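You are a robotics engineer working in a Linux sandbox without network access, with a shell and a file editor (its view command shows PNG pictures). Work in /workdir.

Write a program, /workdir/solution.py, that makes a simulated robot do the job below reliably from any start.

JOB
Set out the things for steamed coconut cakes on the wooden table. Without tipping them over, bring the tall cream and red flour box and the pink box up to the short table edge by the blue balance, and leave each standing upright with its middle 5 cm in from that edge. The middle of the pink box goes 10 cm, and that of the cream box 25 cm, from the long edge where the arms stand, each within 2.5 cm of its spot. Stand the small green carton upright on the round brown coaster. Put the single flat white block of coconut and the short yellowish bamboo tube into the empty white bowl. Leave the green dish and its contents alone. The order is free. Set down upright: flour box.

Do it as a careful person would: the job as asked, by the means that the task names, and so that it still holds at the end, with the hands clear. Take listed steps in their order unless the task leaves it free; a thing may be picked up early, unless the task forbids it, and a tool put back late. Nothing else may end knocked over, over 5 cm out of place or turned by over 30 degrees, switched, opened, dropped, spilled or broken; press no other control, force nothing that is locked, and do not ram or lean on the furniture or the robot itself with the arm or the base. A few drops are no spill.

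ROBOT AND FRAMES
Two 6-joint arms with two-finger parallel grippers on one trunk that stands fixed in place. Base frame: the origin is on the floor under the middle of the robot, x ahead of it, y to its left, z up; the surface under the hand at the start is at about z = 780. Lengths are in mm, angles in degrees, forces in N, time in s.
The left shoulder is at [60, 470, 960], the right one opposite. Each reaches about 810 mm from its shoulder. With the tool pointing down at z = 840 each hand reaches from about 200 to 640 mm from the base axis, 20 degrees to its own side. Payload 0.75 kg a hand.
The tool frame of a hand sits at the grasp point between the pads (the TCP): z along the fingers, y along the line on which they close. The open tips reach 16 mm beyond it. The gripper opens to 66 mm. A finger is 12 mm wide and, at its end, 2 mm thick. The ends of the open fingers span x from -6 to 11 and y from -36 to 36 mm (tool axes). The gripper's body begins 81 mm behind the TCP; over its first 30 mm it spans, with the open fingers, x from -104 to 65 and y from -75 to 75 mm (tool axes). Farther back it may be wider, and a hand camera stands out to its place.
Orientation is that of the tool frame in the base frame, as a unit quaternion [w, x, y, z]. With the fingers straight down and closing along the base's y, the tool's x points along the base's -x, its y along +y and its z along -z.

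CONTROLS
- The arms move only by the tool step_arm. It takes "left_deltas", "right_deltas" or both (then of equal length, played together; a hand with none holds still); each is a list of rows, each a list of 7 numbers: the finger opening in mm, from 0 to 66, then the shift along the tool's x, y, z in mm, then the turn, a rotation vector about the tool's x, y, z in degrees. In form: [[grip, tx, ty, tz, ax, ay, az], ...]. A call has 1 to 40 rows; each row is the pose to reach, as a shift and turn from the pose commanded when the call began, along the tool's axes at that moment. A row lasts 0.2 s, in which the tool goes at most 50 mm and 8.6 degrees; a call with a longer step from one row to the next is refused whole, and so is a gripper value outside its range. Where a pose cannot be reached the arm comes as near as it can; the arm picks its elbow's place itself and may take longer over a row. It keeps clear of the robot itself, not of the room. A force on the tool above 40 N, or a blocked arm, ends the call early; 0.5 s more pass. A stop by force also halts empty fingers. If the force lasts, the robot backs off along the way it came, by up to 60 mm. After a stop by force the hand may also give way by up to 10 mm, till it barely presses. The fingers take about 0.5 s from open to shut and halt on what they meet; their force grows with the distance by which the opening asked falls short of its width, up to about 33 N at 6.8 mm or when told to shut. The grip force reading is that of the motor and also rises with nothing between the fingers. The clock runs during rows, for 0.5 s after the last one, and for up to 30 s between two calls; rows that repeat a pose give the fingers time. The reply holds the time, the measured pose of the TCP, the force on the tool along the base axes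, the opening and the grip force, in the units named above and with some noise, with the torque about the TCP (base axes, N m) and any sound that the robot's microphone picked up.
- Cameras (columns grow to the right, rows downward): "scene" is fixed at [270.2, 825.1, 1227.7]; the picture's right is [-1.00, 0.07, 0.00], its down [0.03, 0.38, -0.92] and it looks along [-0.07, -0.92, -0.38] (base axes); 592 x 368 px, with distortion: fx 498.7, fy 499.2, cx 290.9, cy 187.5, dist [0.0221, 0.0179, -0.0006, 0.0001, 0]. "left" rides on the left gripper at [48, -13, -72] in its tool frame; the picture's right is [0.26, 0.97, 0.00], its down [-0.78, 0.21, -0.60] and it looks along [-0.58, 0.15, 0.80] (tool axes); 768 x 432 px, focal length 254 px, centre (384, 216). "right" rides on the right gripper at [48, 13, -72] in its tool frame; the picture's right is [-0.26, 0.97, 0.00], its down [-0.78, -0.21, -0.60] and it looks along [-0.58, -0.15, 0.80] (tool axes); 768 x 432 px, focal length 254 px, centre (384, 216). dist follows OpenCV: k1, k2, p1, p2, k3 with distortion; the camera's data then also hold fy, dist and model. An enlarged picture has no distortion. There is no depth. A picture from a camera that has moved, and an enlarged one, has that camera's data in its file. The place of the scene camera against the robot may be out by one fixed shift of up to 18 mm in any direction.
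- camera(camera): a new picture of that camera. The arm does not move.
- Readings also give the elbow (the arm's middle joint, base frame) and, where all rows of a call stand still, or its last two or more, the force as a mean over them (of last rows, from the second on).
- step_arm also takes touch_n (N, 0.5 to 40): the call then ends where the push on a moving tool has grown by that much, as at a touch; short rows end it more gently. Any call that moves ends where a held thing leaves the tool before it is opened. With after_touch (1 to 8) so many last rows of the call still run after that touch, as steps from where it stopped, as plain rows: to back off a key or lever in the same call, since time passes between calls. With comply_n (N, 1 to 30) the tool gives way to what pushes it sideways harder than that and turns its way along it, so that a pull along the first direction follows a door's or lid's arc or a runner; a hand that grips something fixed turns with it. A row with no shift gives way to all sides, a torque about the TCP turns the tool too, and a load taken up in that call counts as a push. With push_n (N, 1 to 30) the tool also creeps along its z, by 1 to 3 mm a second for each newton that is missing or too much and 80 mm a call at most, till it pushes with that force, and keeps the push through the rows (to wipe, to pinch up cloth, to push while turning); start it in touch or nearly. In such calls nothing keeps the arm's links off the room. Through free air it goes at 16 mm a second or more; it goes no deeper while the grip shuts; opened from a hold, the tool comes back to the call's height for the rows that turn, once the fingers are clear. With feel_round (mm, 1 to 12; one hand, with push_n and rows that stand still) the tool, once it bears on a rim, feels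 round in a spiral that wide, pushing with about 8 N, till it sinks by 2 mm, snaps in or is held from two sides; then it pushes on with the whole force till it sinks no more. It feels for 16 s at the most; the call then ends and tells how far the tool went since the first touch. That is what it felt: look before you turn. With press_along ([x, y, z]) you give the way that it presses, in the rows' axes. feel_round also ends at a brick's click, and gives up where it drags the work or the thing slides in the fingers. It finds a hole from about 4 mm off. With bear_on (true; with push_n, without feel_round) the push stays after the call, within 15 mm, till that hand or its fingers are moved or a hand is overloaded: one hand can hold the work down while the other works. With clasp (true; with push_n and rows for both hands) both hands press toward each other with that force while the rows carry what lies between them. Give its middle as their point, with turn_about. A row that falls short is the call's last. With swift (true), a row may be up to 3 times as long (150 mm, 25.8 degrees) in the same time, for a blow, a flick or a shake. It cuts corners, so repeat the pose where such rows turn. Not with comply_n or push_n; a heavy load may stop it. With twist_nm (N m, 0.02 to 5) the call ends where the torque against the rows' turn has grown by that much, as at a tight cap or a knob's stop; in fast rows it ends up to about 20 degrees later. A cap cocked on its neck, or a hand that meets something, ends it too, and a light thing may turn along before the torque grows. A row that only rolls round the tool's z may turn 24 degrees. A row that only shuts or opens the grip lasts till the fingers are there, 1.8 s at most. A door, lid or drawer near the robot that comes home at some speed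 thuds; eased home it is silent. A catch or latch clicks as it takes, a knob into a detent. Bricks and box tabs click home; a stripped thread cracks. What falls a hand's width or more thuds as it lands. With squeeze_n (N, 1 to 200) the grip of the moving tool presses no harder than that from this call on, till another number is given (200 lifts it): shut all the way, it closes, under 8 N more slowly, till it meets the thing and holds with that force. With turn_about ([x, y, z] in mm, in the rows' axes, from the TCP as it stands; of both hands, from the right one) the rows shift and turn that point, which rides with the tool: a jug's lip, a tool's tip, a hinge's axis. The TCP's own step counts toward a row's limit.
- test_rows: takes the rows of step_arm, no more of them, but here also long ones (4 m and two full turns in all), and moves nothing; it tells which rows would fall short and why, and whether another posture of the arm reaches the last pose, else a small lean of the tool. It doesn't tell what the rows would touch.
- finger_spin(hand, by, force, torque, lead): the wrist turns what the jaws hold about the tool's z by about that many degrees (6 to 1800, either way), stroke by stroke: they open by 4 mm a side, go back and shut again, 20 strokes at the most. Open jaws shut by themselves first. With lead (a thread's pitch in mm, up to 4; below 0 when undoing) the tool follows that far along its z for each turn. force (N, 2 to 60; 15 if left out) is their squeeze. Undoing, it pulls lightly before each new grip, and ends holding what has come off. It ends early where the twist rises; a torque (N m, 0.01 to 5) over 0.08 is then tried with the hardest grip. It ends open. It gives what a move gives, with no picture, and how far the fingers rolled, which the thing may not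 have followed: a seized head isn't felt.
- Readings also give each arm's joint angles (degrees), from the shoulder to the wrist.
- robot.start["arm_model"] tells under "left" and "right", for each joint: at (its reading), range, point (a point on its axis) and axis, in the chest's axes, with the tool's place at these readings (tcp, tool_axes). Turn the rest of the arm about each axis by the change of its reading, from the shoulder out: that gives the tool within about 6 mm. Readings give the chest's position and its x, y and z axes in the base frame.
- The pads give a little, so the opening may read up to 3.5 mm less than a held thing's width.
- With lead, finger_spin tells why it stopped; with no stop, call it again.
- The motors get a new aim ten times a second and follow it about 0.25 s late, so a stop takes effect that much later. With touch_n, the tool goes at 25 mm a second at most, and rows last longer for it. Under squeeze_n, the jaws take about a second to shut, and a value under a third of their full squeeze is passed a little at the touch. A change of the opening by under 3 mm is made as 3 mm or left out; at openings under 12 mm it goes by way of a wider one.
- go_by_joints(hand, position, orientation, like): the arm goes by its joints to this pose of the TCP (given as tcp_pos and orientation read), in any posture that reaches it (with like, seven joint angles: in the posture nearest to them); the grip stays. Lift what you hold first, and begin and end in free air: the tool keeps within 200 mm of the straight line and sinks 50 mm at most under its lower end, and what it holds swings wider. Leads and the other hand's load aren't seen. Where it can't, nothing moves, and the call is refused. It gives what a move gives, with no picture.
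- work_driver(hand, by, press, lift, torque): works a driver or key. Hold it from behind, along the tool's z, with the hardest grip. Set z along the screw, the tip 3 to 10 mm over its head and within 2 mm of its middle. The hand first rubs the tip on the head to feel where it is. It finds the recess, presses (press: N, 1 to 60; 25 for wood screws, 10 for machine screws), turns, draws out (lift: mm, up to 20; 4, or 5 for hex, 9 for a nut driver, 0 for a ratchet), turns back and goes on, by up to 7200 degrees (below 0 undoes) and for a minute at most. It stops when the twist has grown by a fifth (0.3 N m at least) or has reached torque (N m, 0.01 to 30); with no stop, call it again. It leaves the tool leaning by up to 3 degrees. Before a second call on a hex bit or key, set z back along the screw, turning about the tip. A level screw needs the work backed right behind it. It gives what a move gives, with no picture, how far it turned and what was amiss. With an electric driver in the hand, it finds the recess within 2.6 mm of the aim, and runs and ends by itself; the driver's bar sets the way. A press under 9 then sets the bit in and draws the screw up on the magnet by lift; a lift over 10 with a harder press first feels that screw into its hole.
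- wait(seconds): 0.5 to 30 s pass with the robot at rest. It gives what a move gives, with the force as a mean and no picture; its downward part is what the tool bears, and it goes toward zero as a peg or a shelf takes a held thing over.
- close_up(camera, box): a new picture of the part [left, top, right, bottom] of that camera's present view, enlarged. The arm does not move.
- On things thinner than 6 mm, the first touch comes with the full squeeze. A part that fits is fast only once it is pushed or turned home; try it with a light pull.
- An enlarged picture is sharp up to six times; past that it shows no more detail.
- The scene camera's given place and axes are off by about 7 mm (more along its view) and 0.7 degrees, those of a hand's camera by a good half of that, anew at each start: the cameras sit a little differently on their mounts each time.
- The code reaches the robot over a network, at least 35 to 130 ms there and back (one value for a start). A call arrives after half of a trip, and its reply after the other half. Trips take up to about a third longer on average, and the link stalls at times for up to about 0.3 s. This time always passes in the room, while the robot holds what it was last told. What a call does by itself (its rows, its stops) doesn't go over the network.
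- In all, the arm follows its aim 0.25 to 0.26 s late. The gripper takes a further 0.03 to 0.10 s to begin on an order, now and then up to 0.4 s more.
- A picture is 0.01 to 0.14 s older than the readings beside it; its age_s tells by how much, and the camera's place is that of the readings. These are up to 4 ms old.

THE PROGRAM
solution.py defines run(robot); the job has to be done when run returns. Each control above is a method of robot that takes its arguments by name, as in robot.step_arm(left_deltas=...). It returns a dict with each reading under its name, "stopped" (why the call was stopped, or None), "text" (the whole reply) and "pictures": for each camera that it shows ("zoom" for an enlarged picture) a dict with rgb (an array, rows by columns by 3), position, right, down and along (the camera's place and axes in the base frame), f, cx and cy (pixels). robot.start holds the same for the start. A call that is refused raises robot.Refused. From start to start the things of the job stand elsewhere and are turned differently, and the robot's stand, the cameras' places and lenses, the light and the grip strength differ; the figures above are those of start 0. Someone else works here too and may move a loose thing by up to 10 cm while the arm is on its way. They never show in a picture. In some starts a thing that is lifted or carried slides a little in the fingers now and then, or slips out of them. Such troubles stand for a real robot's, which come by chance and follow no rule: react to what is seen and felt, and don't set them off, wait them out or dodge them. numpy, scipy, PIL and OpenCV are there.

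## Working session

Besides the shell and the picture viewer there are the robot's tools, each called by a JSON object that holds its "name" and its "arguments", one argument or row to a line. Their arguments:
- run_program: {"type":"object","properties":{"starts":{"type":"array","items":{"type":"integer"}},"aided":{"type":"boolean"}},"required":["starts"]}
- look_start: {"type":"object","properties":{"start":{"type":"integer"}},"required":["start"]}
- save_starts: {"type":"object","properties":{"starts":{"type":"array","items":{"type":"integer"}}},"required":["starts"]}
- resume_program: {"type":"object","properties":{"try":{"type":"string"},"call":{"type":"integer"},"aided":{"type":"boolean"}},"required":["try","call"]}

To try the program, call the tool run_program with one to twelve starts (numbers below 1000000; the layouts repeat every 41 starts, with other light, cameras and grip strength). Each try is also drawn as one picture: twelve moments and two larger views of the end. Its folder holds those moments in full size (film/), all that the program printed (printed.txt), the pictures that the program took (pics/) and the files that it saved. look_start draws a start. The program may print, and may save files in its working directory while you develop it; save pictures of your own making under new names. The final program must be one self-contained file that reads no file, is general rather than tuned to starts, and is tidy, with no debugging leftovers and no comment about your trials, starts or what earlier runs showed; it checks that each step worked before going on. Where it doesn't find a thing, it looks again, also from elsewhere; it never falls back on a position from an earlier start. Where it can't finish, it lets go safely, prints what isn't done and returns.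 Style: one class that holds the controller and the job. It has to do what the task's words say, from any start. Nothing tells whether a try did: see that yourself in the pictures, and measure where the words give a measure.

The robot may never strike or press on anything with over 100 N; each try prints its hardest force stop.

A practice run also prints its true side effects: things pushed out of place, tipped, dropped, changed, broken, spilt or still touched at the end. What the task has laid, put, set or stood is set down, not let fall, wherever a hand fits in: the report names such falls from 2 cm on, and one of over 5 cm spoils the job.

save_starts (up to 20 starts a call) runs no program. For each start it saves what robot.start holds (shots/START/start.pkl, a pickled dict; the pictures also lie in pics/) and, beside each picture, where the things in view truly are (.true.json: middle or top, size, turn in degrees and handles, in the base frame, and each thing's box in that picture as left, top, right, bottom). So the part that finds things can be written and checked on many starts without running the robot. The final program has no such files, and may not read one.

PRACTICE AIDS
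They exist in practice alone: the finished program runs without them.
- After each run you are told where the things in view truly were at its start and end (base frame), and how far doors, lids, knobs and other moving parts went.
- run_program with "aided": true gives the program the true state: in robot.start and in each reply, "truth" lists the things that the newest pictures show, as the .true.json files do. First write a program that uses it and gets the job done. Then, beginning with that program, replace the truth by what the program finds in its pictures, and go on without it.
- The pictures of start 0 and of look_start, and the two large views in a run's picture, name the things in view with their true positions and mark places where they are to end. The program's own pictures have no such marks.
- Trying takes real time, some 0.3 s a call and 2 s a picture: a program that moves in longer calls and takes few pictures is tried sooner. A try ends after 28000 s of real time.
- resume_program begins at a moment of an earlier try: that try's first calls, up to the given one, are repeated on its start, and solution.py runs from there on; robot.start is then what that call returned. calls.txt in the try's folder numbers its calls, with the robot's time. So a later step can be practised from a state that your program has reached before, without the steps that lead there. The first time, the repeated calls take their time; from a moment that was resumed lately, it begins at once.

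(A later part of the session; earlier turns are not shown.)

View /workdir/view/a.png

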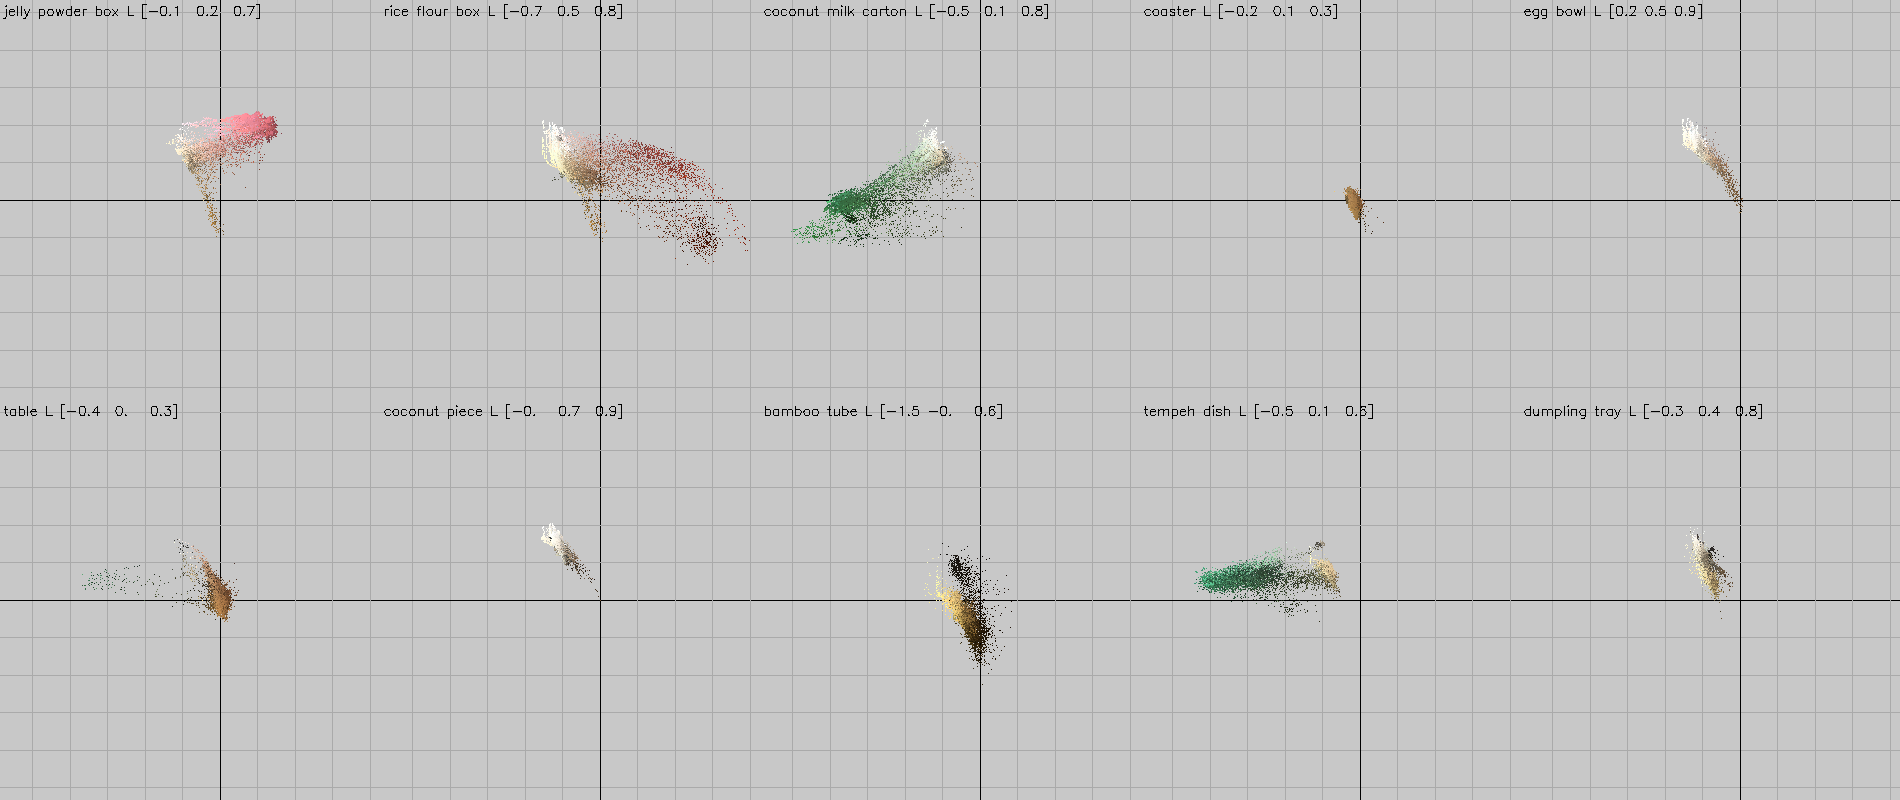

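```bash
cd /workdir; ls; ls dev; cat dev/kin.py; cat dev/vis0.py; cat dev/mount.py
```

```text
dev
pics
runs
shots
solution.py
start0
view
calib.py
calib0.py
errmodel.py
grid.py
jerr.py
kin.py
mont.py
mount.py
ov.py
plotpx.py
pnp0.py
px.pkl
rect.py
starts.pkl
stats.py
tri.py
vis0.py
import numpy as np
from scipy.spatial.transform import Rotation as Rot

def q2R(q): return Rot.from_quat([q[1], q[2], q[3], q[0]]).as_matrix()
DOWN = np.diag([-1., 1., -1.])
def rz(a): return Rot.from_euler('z', a, degrees=True).as_matrix()
def ori(az=0, tilt=0, spin=0):
    return rz(az) @ Rot.from_euler('y', -tilt, degrees=True).as_matrix() @ DOWN @ rz(spin)

class Kin:
    """waist, shoulder, elbow, forearm roll, wrist pitch, tool roll (own sign convention)"""
    def __init__(self, start, hand):
        m = start['arm_model'][hand]
        P = np.array(m['point']) + start['chest position']
        self.S = P[1]
        self.L1 = np.linalg.norm(P[3]-P[1]); self.L2 = np.linalg.norm(P[5]-P[3])
        self.L3 = np.linalg.norm(np.array(m['tcp']) + start['chest position'] - P[5])
        self.sign = m['axis'][0][2]
    def ik(self, p, R):
        p = np.atleast_2d(p); R = np.reshape(R, (-1, 3, 3))
        w = p - self.L3*R[:, :, 2] - self.S
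        az = np.arctan2(w[:, 1], w[:, 0]); r = np.hypot(w[:, 0], w[:, 1]); d = np.linalg.norm(w, axis=1)
        c = (d*d - self.L1**2 - self.L2**2)/(2*self.L1*self.L2)
        bend = np.arccos(np.clip(c, -1, 1))
        up = np.arctan2(r, w[:, 2]) - np.arctan2(self.L2*np.sin(bend), self.L1+self.L2*np.cos(bend))
        fo = up + bend
        f = np.stack([np.sin(fo)*np.cos(az), np.sin(fo)*np.sin(az), np.cos(fo)], 1)
        y = np.stack([-np.sin(az), np.cos(az), 0*az], 1)
        x = np.cross(y, f)
        z = R[:, :, 2]
        pitch = np.arccos(np.clip((f*z).sum(1), -1, 1))
        roll = np.arctan2((y*z).sum(1), (x*z).sum(1))
        y2 = np.cross(f, z); y2 /= np.linalg.norm(y2, axis=1, keepdims=True)
        spin = np.arctan2((np.cross(y2, R[:, :, 1])*z).sum(1), (y2*R[:, :, 1]).sum(1))
        return np.degrees(np.stack([az, up, bend, roll, pitch, spin], 1)), d
    def fk(self, q):
        az, up, bend, roll, pitch, spin = q
        ry = lambda a: Rot.from_euler('y', a, degrees=True).as_matrix()
        R1 = rz(az) @ ry(up); R2 = R1 @ ry(bend); R3 = R2 @ rz(roll) @ ry(pitch) @ rz(spin)
        return self.S + self.L1*R1[:, 2] + self.L2*R2[:, 2] + self.L3*R3[:, 2], R3

if __name__ == '__main__':
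    import pickle
    s = pickle.load(open('shots/3/start.pkl', 'rb'))
    L = pickle.load(open('runs/005_start3/log.pkl', 'rb'))
    K = {h: Kin(s, h) for h in ('left', 'right')}
    print(vars(K['left']))
    for e in L:
        if e[0] == 'move':
            h, r = e[1], e[4]
            q, d = K[h].ik(r[h+'_tcp_pos'], q2R(r[h+'_orientation']))
            print(h, np.round(q[0], 1), r[h+'_joint angles'], np.round(K[h].fk(q[0])[0]-r[h+'_tcp_pos'], 2))
import numpy as np, cv2, pickle, sys
from types import SimpleNamespace as NS
from scipy.spatial import ConvexHull
from scipy.spatial.transform import Rotation as Rot
sys.path.insert(0,'dev')
from kin import *

def cuboid(a,b,c): return np.array([[x*a/2,y*b/2,z*c/2] for x in(-1,1) for y in(-1,1) for z in(-1,1)])
def lathe(prof,n=32):
    a=np.arange(n)*2*np.pi/n
    return np.vstack([np.c_[r*np.cos(a),r*np.sin(a),np.full(n,float(z))] for r,z in prof])
def solid(V,step=5.):
    H=ConvexHull(V); P,T,A,B=[],[],[],[]
    for f,(tri,nb) in enumerate(zip(H.simplices,H.neighbors)):
        for k,g in enumerate(nb):
            if g>f and H.equations[f,:3]@H.equations[g,:3]<0.99999:
                a,b=V[np.delete(tri,k)]; L=np.linalg.norm(b-a); n=max(1,round(L/step))
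                for t in (np.arange(n)+.5)/n:
                    P.append(a+(b-a)*t); T.append((b-a)/L); A.append(H.equations[f,:3]); B.append(H.equations[g,:3])
    return NS(V=V[H.vertices],planes=np.unique(np.round(H.equations,5),axis=0),P=np.array(P),T=np.array(T),A=np.array(A),B=np.array(B))
SH={'rice flour box':solid(cuboid(120,55,180)),'jelly powder box':solid(cuboid(100,40,130)),'coconut milk carton':solid(cuboid(55,35,110),4),
 'coconut piece':solid(cuboid(59,39,16),4),'coaster':solid(lathe([(42,-3),(42,3)]),8),'bamboo tube':solid(lathe([(18,-35),(18,35)],16),6),
 'egg bowl':solid(lathe([(33,-36),(68,0),(80,34)]),12),'tempeh dish':solid(lathe([(70,-15),(85,15)]),15),'dumpling tray':solid(lathe([(95,-16),(110,14)]),20),
 'table':solid(cuboid(850,1500,40),12)}
def finger(side,w):
    V=np.array([[x,y,z] for x,y,z in [(-3,0,17),(3,0,17),(-3,2,17),(3,2,17),(-27,0,-35),(27,0,-35),(-20,22,-20),(20,22,-20),(-27,24,-38),(27,24,-38),(-22,0,-62),(22,0,-62),(-22,24,-62),(22,24,-62)]],float)
    V[:,1]=side*(V[:,1]+w/2); return V
def hidden(C,X,th,shrink=0.7):
    c=(C-th.p)@th.R; d=(X-C)@th.R
    pl=th.shape.planes; f0=pl[:,:3]@c+pl[:,3]+shrink; fd=d@pl[:,:3].T
    t=-f0/np.where(np.abs(fd)<1e-9,1e-9,fd)
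    return np.where(fd<0,t,0).max(1)<np.where(fd>=0,t,1).min(1).clip(max=1)
def project(v,X):
    q=(X-v.C)@v.R; return q[:,:2]/np.maximum(q[:,2:],1e-3)*v.f+v.c,q
def contour(v,th,others):
    s=th.shape; c=(v.C-th.p)@th.R-s.P
    a=(s.A*c).sum(1)>0; b=(s.B*c).sum(1)>0
    k=(a!=b)|(a&b&((s.A*s.B).sum(1)<0.8))
    X=s.P[k]@th.R.T+th.p; T=s.T[k]@th.R.T
    uv,q=project(v,X)
    ok=(q[:,2]>15)&(uv>3).all(1)&(uv<[764,428]).all(1)
    X,T=X[ok],T[ok]
    for o in others:
        if o is not th and len(X):
            m=~hidden(v.C,X,o,-2. if o.name=='finger' else 0.7); X,T=X[m],T[m]
    return X,T
def profiles(v,X,T,rng):
    uv,q=project(v,X); t=project(v,X+T*.5)[0]-uv; t/=np.linalg.norm(t,axis=1,keepdims=True)+1e-9; n=t[:,::-1]*[1,-1]
    s=np.arange(-rng-1,rng+2,dtype=float)
    pr=0
    for o in(-1.5,0,1.5):
        g=(uv[:,None]+n[:,None]*s[None,:,None]+t[:,None]*o).astype(np.float32)
        pr=pr+cv2.remap(v.lab,g[...,0],g[...,1],cv2.INTER_LINEAR,borderMode=cv2.BORDER_REPLICATE)/3
    return uv,n,np.linalg.norm(pr[:,2:]-pr[:,:-2],axis=2)/2,s[1:-1]
def measure(v,X,T,rng,sig):
    uv,n,G,s=profiles(v,X,T,rng)
    pk=(G[:,1:-1]>=G[:,:-2])&(G[:,1:-1]>G[:,2:])
    sc=pk*(G[:,1:-1]**2/(G[:,1:-1]**2+25))*np.exp(-.5*(s[1:-1]/sig)**2)
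    i=sc.argmax(1)+1; r=np.arange(len(X)); a,b,c=G[r,i-1],G[r,i],G[r,i+1]
    d=s[i]+.5*(a-c)/np.minimum(a-2*b+c,-1e-6)
    return n,d,sc.max(1),(b*b/(b*b+25))*(sc.max(1)>0)
def grad(v,X,n):
    uv,q=project(v,X); m=(uv-v.c)/v.f
    return (np.c_[n,-(n*m).sum(1)]*v.f/q[:,2:])@v.R.T
def mkview(pic):
    im=cv2.GaussianBlur(pic['rgb'].astype(np.float32)/255,(0,0),.7)
    return NS(rgb=pic['rgb'],lab=cv2.cvtColor(im,cv2.COLOR_RGB2Lab),C=np.array(pic['position'],float),R=np.array([pic['right'],pic['down'],pic['along']]).T,f=pic['f'],c=np.array([pic['cx'],pic['cy']])-.5)
def truth_things(T):
    out=[]
    for n,t in T.items():
        if n in SH: out.append(NS(name=n,shape=SH[n],p=np.array(t['centre'],float),R=rz(t['yaw'])))
    b=T['balance weight plate']['centre']
    out.append(NS(name='table',shape=SH['table'],p=np.array([b[0]-310+425,b[1]+150+750,760.]),R=np.eye(3)))
    return out
def fitcam(v,things,fing,tcp,starts):
    C0,R0=v.C.copy(),v.R.copy(); Fp=[(f.p.copy(),f.R.copy()) for f in fing]
    def setx(x):
        dR=Rot.from_rotvec(x[3:]).as_matrix(); v.R=dR@R0; v.C=tcp+x[:3]+dR@(C0-tcp)
        for f,(p,R) in zip(fing,Fp): f.p=tcp+x[:3]+dR@(p-tcp); f.R=dR@R
    W=np.diag(1/np.r_[[8.]*3,[np.radians(4)]*3]**2)
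    def run(x,sched):
        x=x.copy()
        for sig in sched:
            setx(x); c=[contour(v,t,things+fing) for t in things]; X=np.vstack([a for a,b in c]); T=np.vstack([b for a,b in c])
            n,d,sc,st=measure(v,X,T,int(3*sig+2),sig*1.5)
            g=grad(v,X,n); J=-np.c_[g,np.cross(X-tcp-x[:3],g)]
            dx=np.zeros(6)
            for _ in range(4):
                w=st/(1+((d-J@dx)/(sig*.6))**2)**2/sig**2*.3
                H=J.T@(J*w[:,None])+W; dx=np.linalg.solve(H,J.T@(w*d)-W@x)
            x+=dx
        return x,np.mean(st*np.exp(-.5*(d/1.2)**2)),np.sqrt(np.diag(np.linalg.inv(H)))
    res=[run(x,[10,7,5,3,2]) for x in starts]
    x=max(res,key=lambda r:r[1])[0]
    x,s,sd=run(x,[2,1.5,1.2,1,1]); setx(x)
    return x,s,sd
def draw(v,things,fing,k=1):
    im=cv2.resize(v.rgb[:,:,::-1],None,fx=k,fy=k,interpolation=cv2.INTER_CUBIC)
    for t in things+fing:
        X,_=contour(v,t,things+fing if t.name!='finger' else [])
        for u in project(v,X)[0]: cv2.circle(im,tuple(np.round((u+.5)*k-.5).astype(int).tolist()),1,(255,255,0) if t.name!='finger' else (0,0,255),-1)
    return im
if __name__=='__main__':
    np.set_printoptions(precision=1,suppress=True,linewidth=200)
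    d=sys.argv[1]; s,T,L=pickle.load(open(d+'/log.pkl','rb')); things=truth_things(T)
    K={h:Kin(s,h) for h in('left','right')}; last={h:np.zeros(6) for h in K}; out=[]
    for i,e in enumerate(L):
        if e[0]!='cam': continue
        h=e[1]; r=[a for a in L[:i] if a[0]=="wait"][-1][4]; v=mkview(e[4]['pictures'][h]); tcp=np.array(r[h+'_tcp_pos']); Rt=q2R(r[h+'_orientation'])
        fing=[NS(name='finger',shape=solid(finger(sd,r[h+'_gripper_width']),3),p=tcp.copy(),R=Rt.copy()) for sd in(-1,1)]
        rs=np.random.RandomState(0); st=[last[h],np.zeros(6)]+[np.r_[0,0,0,rs.randn(3)*.04] for _ in range(5)]
        x,sc,sd=fitcam(v,things,fing,tcp,st); last[h]=x
        q=K[h].ik(tcp,Rt)[0][0]
        print(i,h[0],np.round(q).astype(int),'base',x[:3],np.degrees(x[3:]),'tool',Rt.T@x[:3],Rt.T@np.degrees(x[3:]),'sc %.2f'%sc,'sd %.1f'%np.linalg.norm(sd[:3]))
        cv2.imwrite(f'view/f{i}.png',draw(v,things,fing))
        out.append((i,h,q,tcp,Rt,x,sc,sd))
    pickle.dump(out,open(d+'/cams.pkl','wb'))
import sys,glob; sys.path.insert(0,'dev')
from vis0 import *
np.set_printoptions(precision=1,suppress=True,linewidth=200)
WEDGE=np.array([[10,0,16.5],[1,0,16.5],[10,.7,16.5],[1,.7,16.5],[18.6,3.4,-25],[18.8,17.5,-25],[-14.5,4,-25],[-14.5,17.5,-25]],float)
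ROOT=np.array([[x,y,z] for x,z in((21,-36),(26,-43),(27,-49),(25,-54),(22,-58),(22,-70),(-20,-70),(-24,-50),(-15,-25),(18,-25)) for y in(4,25 if z<-30 else 18)],float)
def fingers(w,wedge=WEDGE):
    return [NS(name='finger',shape=solid(V*[1,sd,1]+[0,sd*w/2,0],2.),p=np.zeros(3),R=np.eye(3),kind=k,side=sd) for sd in(-1,1) for k,V in(('w',wedge),('r',ROOT))]
def edgemap(v,sig):
    gx=cv2.Sobel(v.lab,-1,1,0,scale=1/8); gy=cv2.Sobel(v.lab,-1,0,1,scale=1/8)
    a,b,c=(gx*gx).sum(2),(gx*gy).sum(2),(gy*gy).sum(2)
    return cv2.GaussianBlur(np.dstack([a-c,2*b])/(a+c+6)[...,None],(0,0),sig)
def fcont(v,F):
    Xs,Ts=[],[]
    for f in F:
        if f.kind=='w':
            s=f.shape; c=v.C-s.P; k=(((s.A*c).sum(1)>0)!=((s.B*c).sum(1)>0))&(s.P[:,2]>-22)
            X,T=s.P[k],s.T[k]
            for o in F:
                if o is not f: m=~hidden(v.C,X,o,-1.5); X,T=X[m],T[m]
            Xs.append(X);Ts.append(T)
    return np.vstack(Xs),np.vstack(Ts)
def toolview(pic,r,h):
    v=mkview(pic); Rt=q2R(r[h+'_orientation']); v.C=Rt.T@(v.C-r[h+'_tcp_pos']); v.R=Rt.T@v.R; return v
def fitmount(v,w,wedge=WEDGE):
    F=fingers(w,wedge); C0,R0=v.C.copy(),v.R.copy()
    X,T=fcont(v,F); M=edgemap(v,1.5)
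    g=np.stack(np.meshgrid(np.arange(-11,11.1,1),np.arange(-11,11.1,1),np.arange(-14,14.1,2)),-1).reshape(-1,3); d=g@R0.T
    uv=project(v,(X[None]-d[:,None]).reshape(-1,3))[0].reshape(len(g),-1,2)
    t=project(v,(X[None]+T*.5-d[:,None]).reshape(-1,3))[0].reshape(len(g),-1,2)-uv; t/=np.linalg.norm(t,axis=2,keepdims=True)
    m=cv2.remap(M,uv[...,0].astype(np.float32),uv[...,1].astype(np.float32),cv2.INTER_LINEAR)
    sc=(m[...,0]*(t[...,1]**2-t[...,0]**2)-m[...,1]*2*t[...,0]*t[...,1]).mean(1)
    x=np.r_[d[sc.argmax()],0,0,0]; W=np.diag(1/np.r_[[5.]*3,[np.radians(.4)]*3]**2)
    for sig in(2,2,1.5,1,1,1):
        v.C=C0+x[:3]; v.R=Rot.from_rotvec(x[3:]).as_matrix()@R0
        X,T=fcont(v,F); n,dd,_,st=measure(v,X,T,int(3*sig+2),sig*1.5); gg=grad(v,X,n); J=-np.c_[gg,np.cross(X-v.C,gg)]; dx=np.zeros(6)
        for _ in range(4):
            ww=st/(1+((dd-J@dx)/sig)**2)**2*.3; H=J.T@(J*ww[:,None])+W; dx=np.linalg.solve(H,J.T@(ww*dd)-W@x)
        x+=dx
    v.C=C0+x[:3]; v.R=Rot.from_rotvec(x[3:]).as_matrix()@R0
    return x,sc.max(),np.mean(st*np.exp(-.5*dd**2)),(X,gg,dd-J@dx,ww,J),F
if __name__=='__main__':
    A={'left':[],'right':[]}; D=[]
    for s in sorted(int(f.split('/')[1]) for f in glob.glob('shots/*/start.pkl')):
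        d=pickle.load(open(f'shots/{s}/start.pkl','rb'))
        for h in A:
            v=toolview(d['pictures'][h],d,h); C0=v.C.copy(); x,a,b,dat,F=fitmount(v,d[h+'_gripper_width'])
            A[h].append(np.r_[C0,x[:3],v.C,np.degrees(x[3:]),a*10,b*10]); D.append(dat)
            if s in(13,3,8,20): cv2.imwrite(f'view/m{s}{h[0]}.png',draw(v,[],F))
    for h in A:
        a=np.array(A[h]); print(h,'given C, dx, C, rot, scores\n mean',a.mean(0),'\n sd  ',a.std(0),'\n min ',a.min(0),'\n max ',a.max(0))
```

```bash
cd /workdir; cat solution.py; cat dev/stats.py; cat dev/errmodel.py; cat dev/jerr.py; cat dev/calib.py
```

```text
import numpy as np
from scipy.spatial.transform import Rotation as Rot

def q2R(q): return Rot.from_quat([q[1], q[2], q[3], q[0]]).as_matrix()
DOWN = np.diag([-1., 1., -1.])
def rz(a): return Rot.from_euler('z', a, degrees=True).as_matrix()
def ori(az=0, tilt=0, spin=0):
    return rz(az) @ Rot.from_euler('y', -tilt, degrees=True).as_matrix() @ DOWN @ rz(spin)

class Kin:
    """waist, shoulder, elbow, forearm roll, wrist pitch, tool roll (own sign convention)"""
    def __init__(self, start, hand):
        m = start['arm_model'][hand]
        P = np.array(m['point']) + start['chest position']
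        self.S = P[1]
        self.L1 = np.linalg.norm(P[3]-P[1]); self.L2 = np.linalg.norm(P[5]-P[3])
        self.L3 = np.linalg.norm(np.array(m['tcp']) + start['chest position'] - P[5])
        self.sign = m['axis'][0][2]
    def ik(self, p, R):
        p = np.atleast_2d(p); R = np.reshape(R, (-1, 3, 3))
        w = p - self.L3*R[:, :, 2] - self.S
        az = np.arctan2(w[:, 1], w[:, 0]); r = np.hypot(w[:, 0], w[:, 1]); d = np.linalg.norm(w, axis=1)
        c = (d*d - self.L1**2 - self.L2**2)/(2*self.L1*self.L2)
        bend = np.arccos(np.clip(c, -1, 1))
        up = np.arctan2(r, w[:, 2]) - np.arctan2(self.L2*np.sin(bend), self.L1+self.L2*np.cos(bend))
        fo = up + bend
        f = np.stack([np.sin(fo)*np.cos(az), np.sin(fo)*np.sin(az), np.cos(fo)], 1)
        y = np.stack([-np.sin(az), np.cos(az), 0*az], 1)
        x = np.cross(y, f)
        z = R[:, :, 2]
        pitch = np.arccos(np.clip((f*z).sum(1), -1, 1))
        roll = np.arctan2((y*z).sum(1), (x*z).sum(1))
        y2 = np.cross(f, z); y2 /= np.linalg.norm(y2, axis=1, keepdims=True)
        spin = np.arctan2((np.cross(y2, R[:, :, 1])*z).sum(1), (y2*R[:, :, 1]).sum(1))
        return np.degrees(np.stack([az, up, bend, roll, pitch, spin], 1)), d
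    def fk(self, q):
        az, up, bend, roll, pitch, spin = q
        ry = lambda a: Rot.from_euler('y', a, degrees=True).as_matrix()
        R1 = rz(az) @ ry(up); R2 = R1 @ ry(bend); R3 = R2 @ rz(roll) @ ry(pitch) @ rz(spin)
        return self.S + self.L1*R1[:, 2] + self.L2*R2[:, 2] + self.L3*R3[:, 2], R3

import pickle
def run(robot):
    log = []
    s = robot.start
    T = {t['name']: t for t in s['truth']}
    K = {h: Kin(s, h) for h in ('left', 'right')}
    cmd = {h: (np.array(s[h+'_tcp_pos']), q2R(s[h+'_orientation'])) for h in ('left', 'right')}
    def ok(h, p, R):
        q, d = K[h].ik(p, R); q = q[0]
        return d[0] < 592 and 15 < q[4] < 121 and abs(q[5]) < 165 and q[2] < 160 and q[1] < 78
    def move(h, p, R, grip):
        p0, R0 = cmd[h]; p = np.array(p, float)
        d = R0.T @ (p - p0)
        w = Rot.from_matrix(R0.T @ R).as_rotvec(degrees=True)
        n = int(max(2, np.ceil(np.linalg.norm(d)/35), np.ceil(np.linalg.norm(w)/7.5)))
        for i in range(1, n+1):
            if not ok(h, p0+(p-p0)*i/n, R0 @ Rot.from_rotvec(w*i/n, degrees=True).as_matrix()):
                print('skip', h, p); return False
        rows = [[grip, *(d*(i+1)/n), *(w*(i+1)/n)] for i in range(n)]
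        r = robot.step_arm(**{h+'_deltas': [[float(v) for v in x] for x in rows]})
        cmd[h] = (p, R)
        log.append(('move', h, p, R, r))
        r = robot.wait(seconds=0.5)
        log.append(('wait', h, p, R, r))
        for t in r['truth']: T[t['name']] = t
        return True
    def look(c):
        r = robot.camera(camera=c)
        log.append(('cam', c, None, None, r))
        for t in r['truth']: T[t['name']] = t
    def ml(h, p, R, g):
        if move(h, p, R, g): look(h)
    def zoom(h):
        pic = s['pictures']['scene']
        q = cmd[h][0] - 70*cmd[h][1][:, 2] - pic['position']
        u = pic['f']*(q@pic['right'])/(q@pic['along'])+pic['cx']; v = pic['f']*(q@pic['down'])/(q@pic['along'])+pic['cy']
        k = 150*pic['f']/(q@pic['along'])
        try:
            r = robot.close_up(camera='scene', box=[int(max(0, u-k)), int(max(0, v-k)), int(min(592, u+k)), int(min(368, v+k))])
            log.append(('zoom', h, None, None, r))
        except robot.Refused as e: print(e)
    ml('left', [280, 250, 1120], ori(-10, 0), 0)
    ml('right', [280, -300, 1150], ori(0, -8), 0)
    ml('right', [280, -300, 1150], ori(0, -8), 66)
    ml('right', [330, -200, 1120], ori(40, 0), 66)
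    ml('right', [400, -380, 1130], ori(60, 0), 0)
    ml('right', [420, -200, 1080], ori(-50, 5), 0)
    for n, top, tilts in (('jelly powder box', 910, (0, 20)), ('rice flour box', 960, (10, 28))):
        c = T[n]['centre']
        for tl in tilts:
            R = ori(0, tl)
            move('right', [min(c[0], 450), c[1], 1060], ori(0, 15), 66)
            ml('right', np.array([c[0], c[1], top+10]) - 60*R[:, 2], R, 66)
            ml('right', np.array([c[0], c[1], top+10]) - 20*R[:, 2], R, 66)
    move('right', [350, -300, 1080], ori(0, 5), 66)
    c = T['coaster']['centre']
    ml('right', [c[0]-30, c[1], 1020], ori(30, 0), 35)
    ml('right', [260, -420, 1100], ori(0, 0), 66)
    ml('left', [330, 100, 1090], ori(-40, 0), 0)
    ml('left', [330, 100, 1090], ori(-40, 0), 66)
    ml('left', [300, 30, 1050], ori(-10, 5), 66)
    for az in (0, 45, 90, -45, -90):
        if move('left', [380, 200, 930], ori(az, 0), 66): zoom('left'); look('left')
    if move('left', [380, 200, 930], ori(0, 0), 0): zoom('left')
    for n, z in (('coconut piece', 900), ('bamboo tube', 930), ('egg bowl', 930)):
        c = T[n]['centre']
        R = ori(-40, 20)
        ml('left', np.array([c[0], c[1], z]) - 30*R[:, 2], R, 66)
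    pickle.dump((s, T, log), open('log.pkl', 'wb'))
import sys,time; sys.path.insert(0,'dev')
import mount
from mount import *
mount.WEDGE+=[-2.1,0,.5]; mount.ROOT+=[-2.1,0,.5]
SH['bamboo tube']=solid(lathe([(20,-35),(20,35)],16),6)
LAY,O=pickle.load(open('dev/starts.pkl','rb'))
D=[]
for o in O:
    if o.sc>.5: D.append((o,pickle.load(open(f'shots/{o.s}/start.pkl','rb'))['pictures'][o.h],LAY[o.s%41]))
for d in('5','13','16'):
    s,T,L=pickle.load(open(f'runs/006_start{d}/log.pkl','rb'))
    for o in pickle.load(open(f'runs/006_start{d}/cams.pkl','rb')):
        o.s=int(d)
        if o.sc>.5: D.append((o,L[o.i][4]['pictures'][o.h],T))
def hullmask(v,t):
    uv,q=project(v,t.shape.V@t.R.T+t.p); m=np.zeros((432,768),np.uint8)
    if t.name=='table':
        x,y=np.meshgrid(np.arange(768),np.arange(432)); d=np.dstack([(x-383.5)/254.5,(y-215.5)/254.5,0*x+1])@v.R.T; k=(780-v.C[2])/d[...,2]; X=v.C+d*k[...,None]-t.p
        return ((k>0)&(X[...,0]>-420)&(X[...,0]<0)&(X[...,1]>-745)&(X[...,1]<0)).astype(np.uint8)
    if (q[:,2]>1).sum()>2: cv2.fillConvexPoly(m,cv2.convexHull(uv[q[:,2]>1].clip(-9000,9000).astype(np.int32)),1)
    return m
lsd=cv2.createLineSegmentDetector(); E=[]; PX={}
for o,pic,T in D:
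    v=mkview(pic); v.C,v.R=o.C,o.R; things=truth_things(T); dR=Rot.from_rotvec(o.x[3:]).as_matrix()
    F=fingers(o.w)
    for f in F: f.p=o.tcp+o.x[:3]; f.R=dR@o.Rt
    fm=cv2.dilate(sum(hullmask(v,f) for f in F).clip(0,1),np.ones((9,9)))
    S=lsd.detect(cv2.cvtColor(pic['rgb'],cv2.COLOR_RGB2GRAY))[0].reshape(-1,2,2); ln=np.linalg.norm(S[:,0]-S[:,1],axis=1); mid=S.mean(1).astype(int).clip(0,[767,431])
    k=(ln>14)&(fm[mid[:,1],mid[:,0]]==0); S,ln=S[k],ln[k]
    r=np.dstack([(S-v.c)/v.f,np.ones((len(S),2))]); R0=dR.T@v.R
    N=np.cross(r[:,0],r[:,1]); N=N/np.linalg.norm(N,axis=1,keepdims=True)@R0.T
    g=np.radians(np.stack(np.meshgrid(*[np.arange(-9,9.1,1.)]*3),-1).reshape(-1,3)); Rg=Rot.from_rotvec(g).as_matrix()
    e=np.abs(np.einsum('gij,nj->gni',Rg,N)).min(2); sc=(np.exp(-.5*(e/.015)**2)*np.minimum(ln,100)).sum(1)*np.exp(-.5*(g**2).sum(1)/.25**2); R=Rg[sc.argmax()]
    for sig in(.015,.01,.007,.007,.007):
        n=N@R.T; a=np.abs(n).argmin(1); e=n[np.arange(len(n)),a]; J=np.cross(n,np.eye(3)[a]); w=np.minimum(ln,100)/(1+(e/sig)**2)**2
        R=Rot.from_rotvec(-np.linalg.solve(J.T@(J*w[:,None]),J.T@(w*e))).as_matrix()@R
    E.append(np.r_[Rot.from_matrix(R@dR.T).as_rotvec(degrees=True),len(S)])
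    if np.linalg.norm(E[-1][:3])>1: print(o.s,o.h,getattr(o,'i',''),E[-1],'sd',np.degrees(o.sd[3:]))
    M={t.name:hullmask(v,t) for t in things}; im=cv2.GaussianBlur(pic['rgb'].astype(np.float32),(0,0),1)
    for n,m in M.items():
        oth=cv2.dilate(sum(x for k,x in M.items() if k not in(n,'table')).clip(0,1),np.ones((5,5)))
        px=im[(cv2.erode(m,np.ones((5,5)))>0)&(oth==0)&(fm==0)]
        if len(px)>100: PX.setdefault(n,{})[len(E)]=px[np.random.choice(len(px),300)]
E=np.array(E); print(np.percentile(np.abs(E),[50,80,95,100],axis=0).round(2).tolist())
pickle.dump(PX,open('dev/px.pkl','wb'))
import sys; sys.path.insert(0,'dev')
from vis0 import *
np.set_printoptions(precision=2,suppress=True,linewidth=200)
def jac(K,q):
    p,R=K.fk(q); J=[]
    for j in range(6):
        d=np.zeros(6); d[j]=.01; p2,R2=K.fk(q+d); J.append(np.r_[(p2-p)/.01,Rot.from_matrix(R2@R.T).as_rotvec(degrees=True)/.01])
    return np.array(J).T
for d in sys.argv[1:]:
    s,T,L=pickle.load(open(d+'/log.pkl','rb')); O=pickle.load(open(d+'/cams.pkl','rb'))
    for h in('right','left'):
        K=Kin(s,h); o=[a for a in O if a.h==h and a.sc>.5]
        y=np.array([np.r_[a.x[:3],np.degrees(a.x[3:])] for a in o]); w=np.array([1/np.r_[np.hypot(a.sd[:3],.4),np.hypot(np.degrees(a.sd[3:]),.1)] for a in o])
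        Z=np.zeros((3,3))
        B={'base':lambda a:np.eye(6),'tool':lambda a:np.block([[a.Rt,Z],[Z,a.Rt]]),'joint':lambda a:jac(K,a.q),
           'jrot':lambda a:jac(K,a.q)*np.r_[0,0,0,1,1,1][:,None],'jpos':lambda a:jac(K,a.q)*np.r_[1,1,1,0,0,0][:,None]*.2,'bt':lambda a:np.eye(6)[:,:3]}
        for m in(['base'],['tool'],['joint'],['joint','bt'],['joint','tool'],['joint','tool','base'],['jrot','jpos'],['jrot','jpos','tool']):
            A=np.array([np.hstack([B[k](a) for k in m]) for a in o]); n=A.shape[2]
            x=np.linalg.lstsq(np.vstack([(A*w[...,None]).reshape(-1,n),np.eye(n)/5]),np.r_[(y*w).ravel(),np.zeros(n)],rcond=None)[0]
            r=y-A@x; print(d[-7:],h[0],'+'.join(m).ljust(16),'chi %.2f'%np.sqrt(((r*w)**2).mean()),np.sqrt((r**2).mean(0)),x if m in(['joint'],['joint','tool'],['joint','bt']) else '')
import pickle,sys,numpy as np
sys.path.insert(0,'dev')
from kin import *
np.set_printoptions(precision=2,suppress=True,linewidth=200)
s,T,L=pickle.load(open(sys.argv[1]+'/log.pkl','rb'))
K={h:Kin(s,h) for h in('left','right')}
prev={h:K[h].ik(s[h+'_tcp_pos'],q2R(s[h+'_orientation']))[0][0] for h in K}
for k,h,p,R,r in L:
    if k in('move','wait'):
        qc=K[h].ik(p,R)[0][0]; qr=K[h].ik(r[h+'_tcp_pos'],q2R(r[h+'_orientation']))[0][0]
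        if k=='move': e0=qr-qc; p0=np.array(r[h+'_tcp_pos'])-p
        else:
            print(h[0],'dq',np.round(qc-prev[h]).astype(int),'e_move',e0,'e_wait',qr-qc,'dp',p0,np.array(r[h+'_tcp_pos'])-p,'F',np.array(r[h+'_force']))
            prev[h]=qc
import sys; sys.path.insert(0,'dev')
import mount
from mount import *
mount.WEDGE+=[-2.1,0,.5]; mount.ROOT+=[-2.1,0,.5]
SH['bamboo tube']=solid(lathe([(19.5,-35),(19.5,35)],16),6)
SH['dumpling tray']=solid(lathe([(95,-16),(110,14)]),40)
for d in sys.argv[1:]:
    s,T,L=pickle.load(open(d+'/log.pkl','rb')); things=truth_things(T)
    K={h:Kin(s,h) for h in('left','right')}; last={h:np.zeros(6) for h in K}; out=[]; MT={}
    for h in K:
        v=toolview(s['pictures'][h],s,h); fitmount(v,s[h+'_gripper_width']); MT[h]=(v.C,v.R); print(h,v.C)
    for i,e in enumerate(L):
        if e[0]!='cam': continue
        h=e[1]; r=[a for a in L[:i] if a[0]=="wait"][-1][4]; v=mkview(e[4]['pictures'][h]); tcp=np.array(r[h+'_tcp_pos']); Rt=q2R(r[h+'_orientation'])
        v.C=tcp+Rt@MT[h][0]; v.R=Rt@MT[h][1]
        fing=fingers(r[h+'_gripper_width'])
        for f in fing: f.p=tcp.copy(); f.R=Rt.copy()
        rs=np.random.RandomState(0); st=[last[h],np.zeros(6)]+[np.r_[0,0,0,rs.randn(3)*.04] for _ in range(5)]
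        x,sc,sd=fitcam(v,things,fing,tcp,st); last[h]=x
        q=K[h].ik(tcp,Rt)[0][0]
        cv2.imwrite(f'view/f{i}.png',draw(v,things,fing))
        out.append(NS(i=i,h=h,q=q,tcp=tcp,Rt=Rt,x=x,sc=sc,sd=sd,C=v.C,R=v.R,w=r[h+'_gripper_width']))
    pickle.dump(out,open(d+'/cams.pkl','wb'))
```

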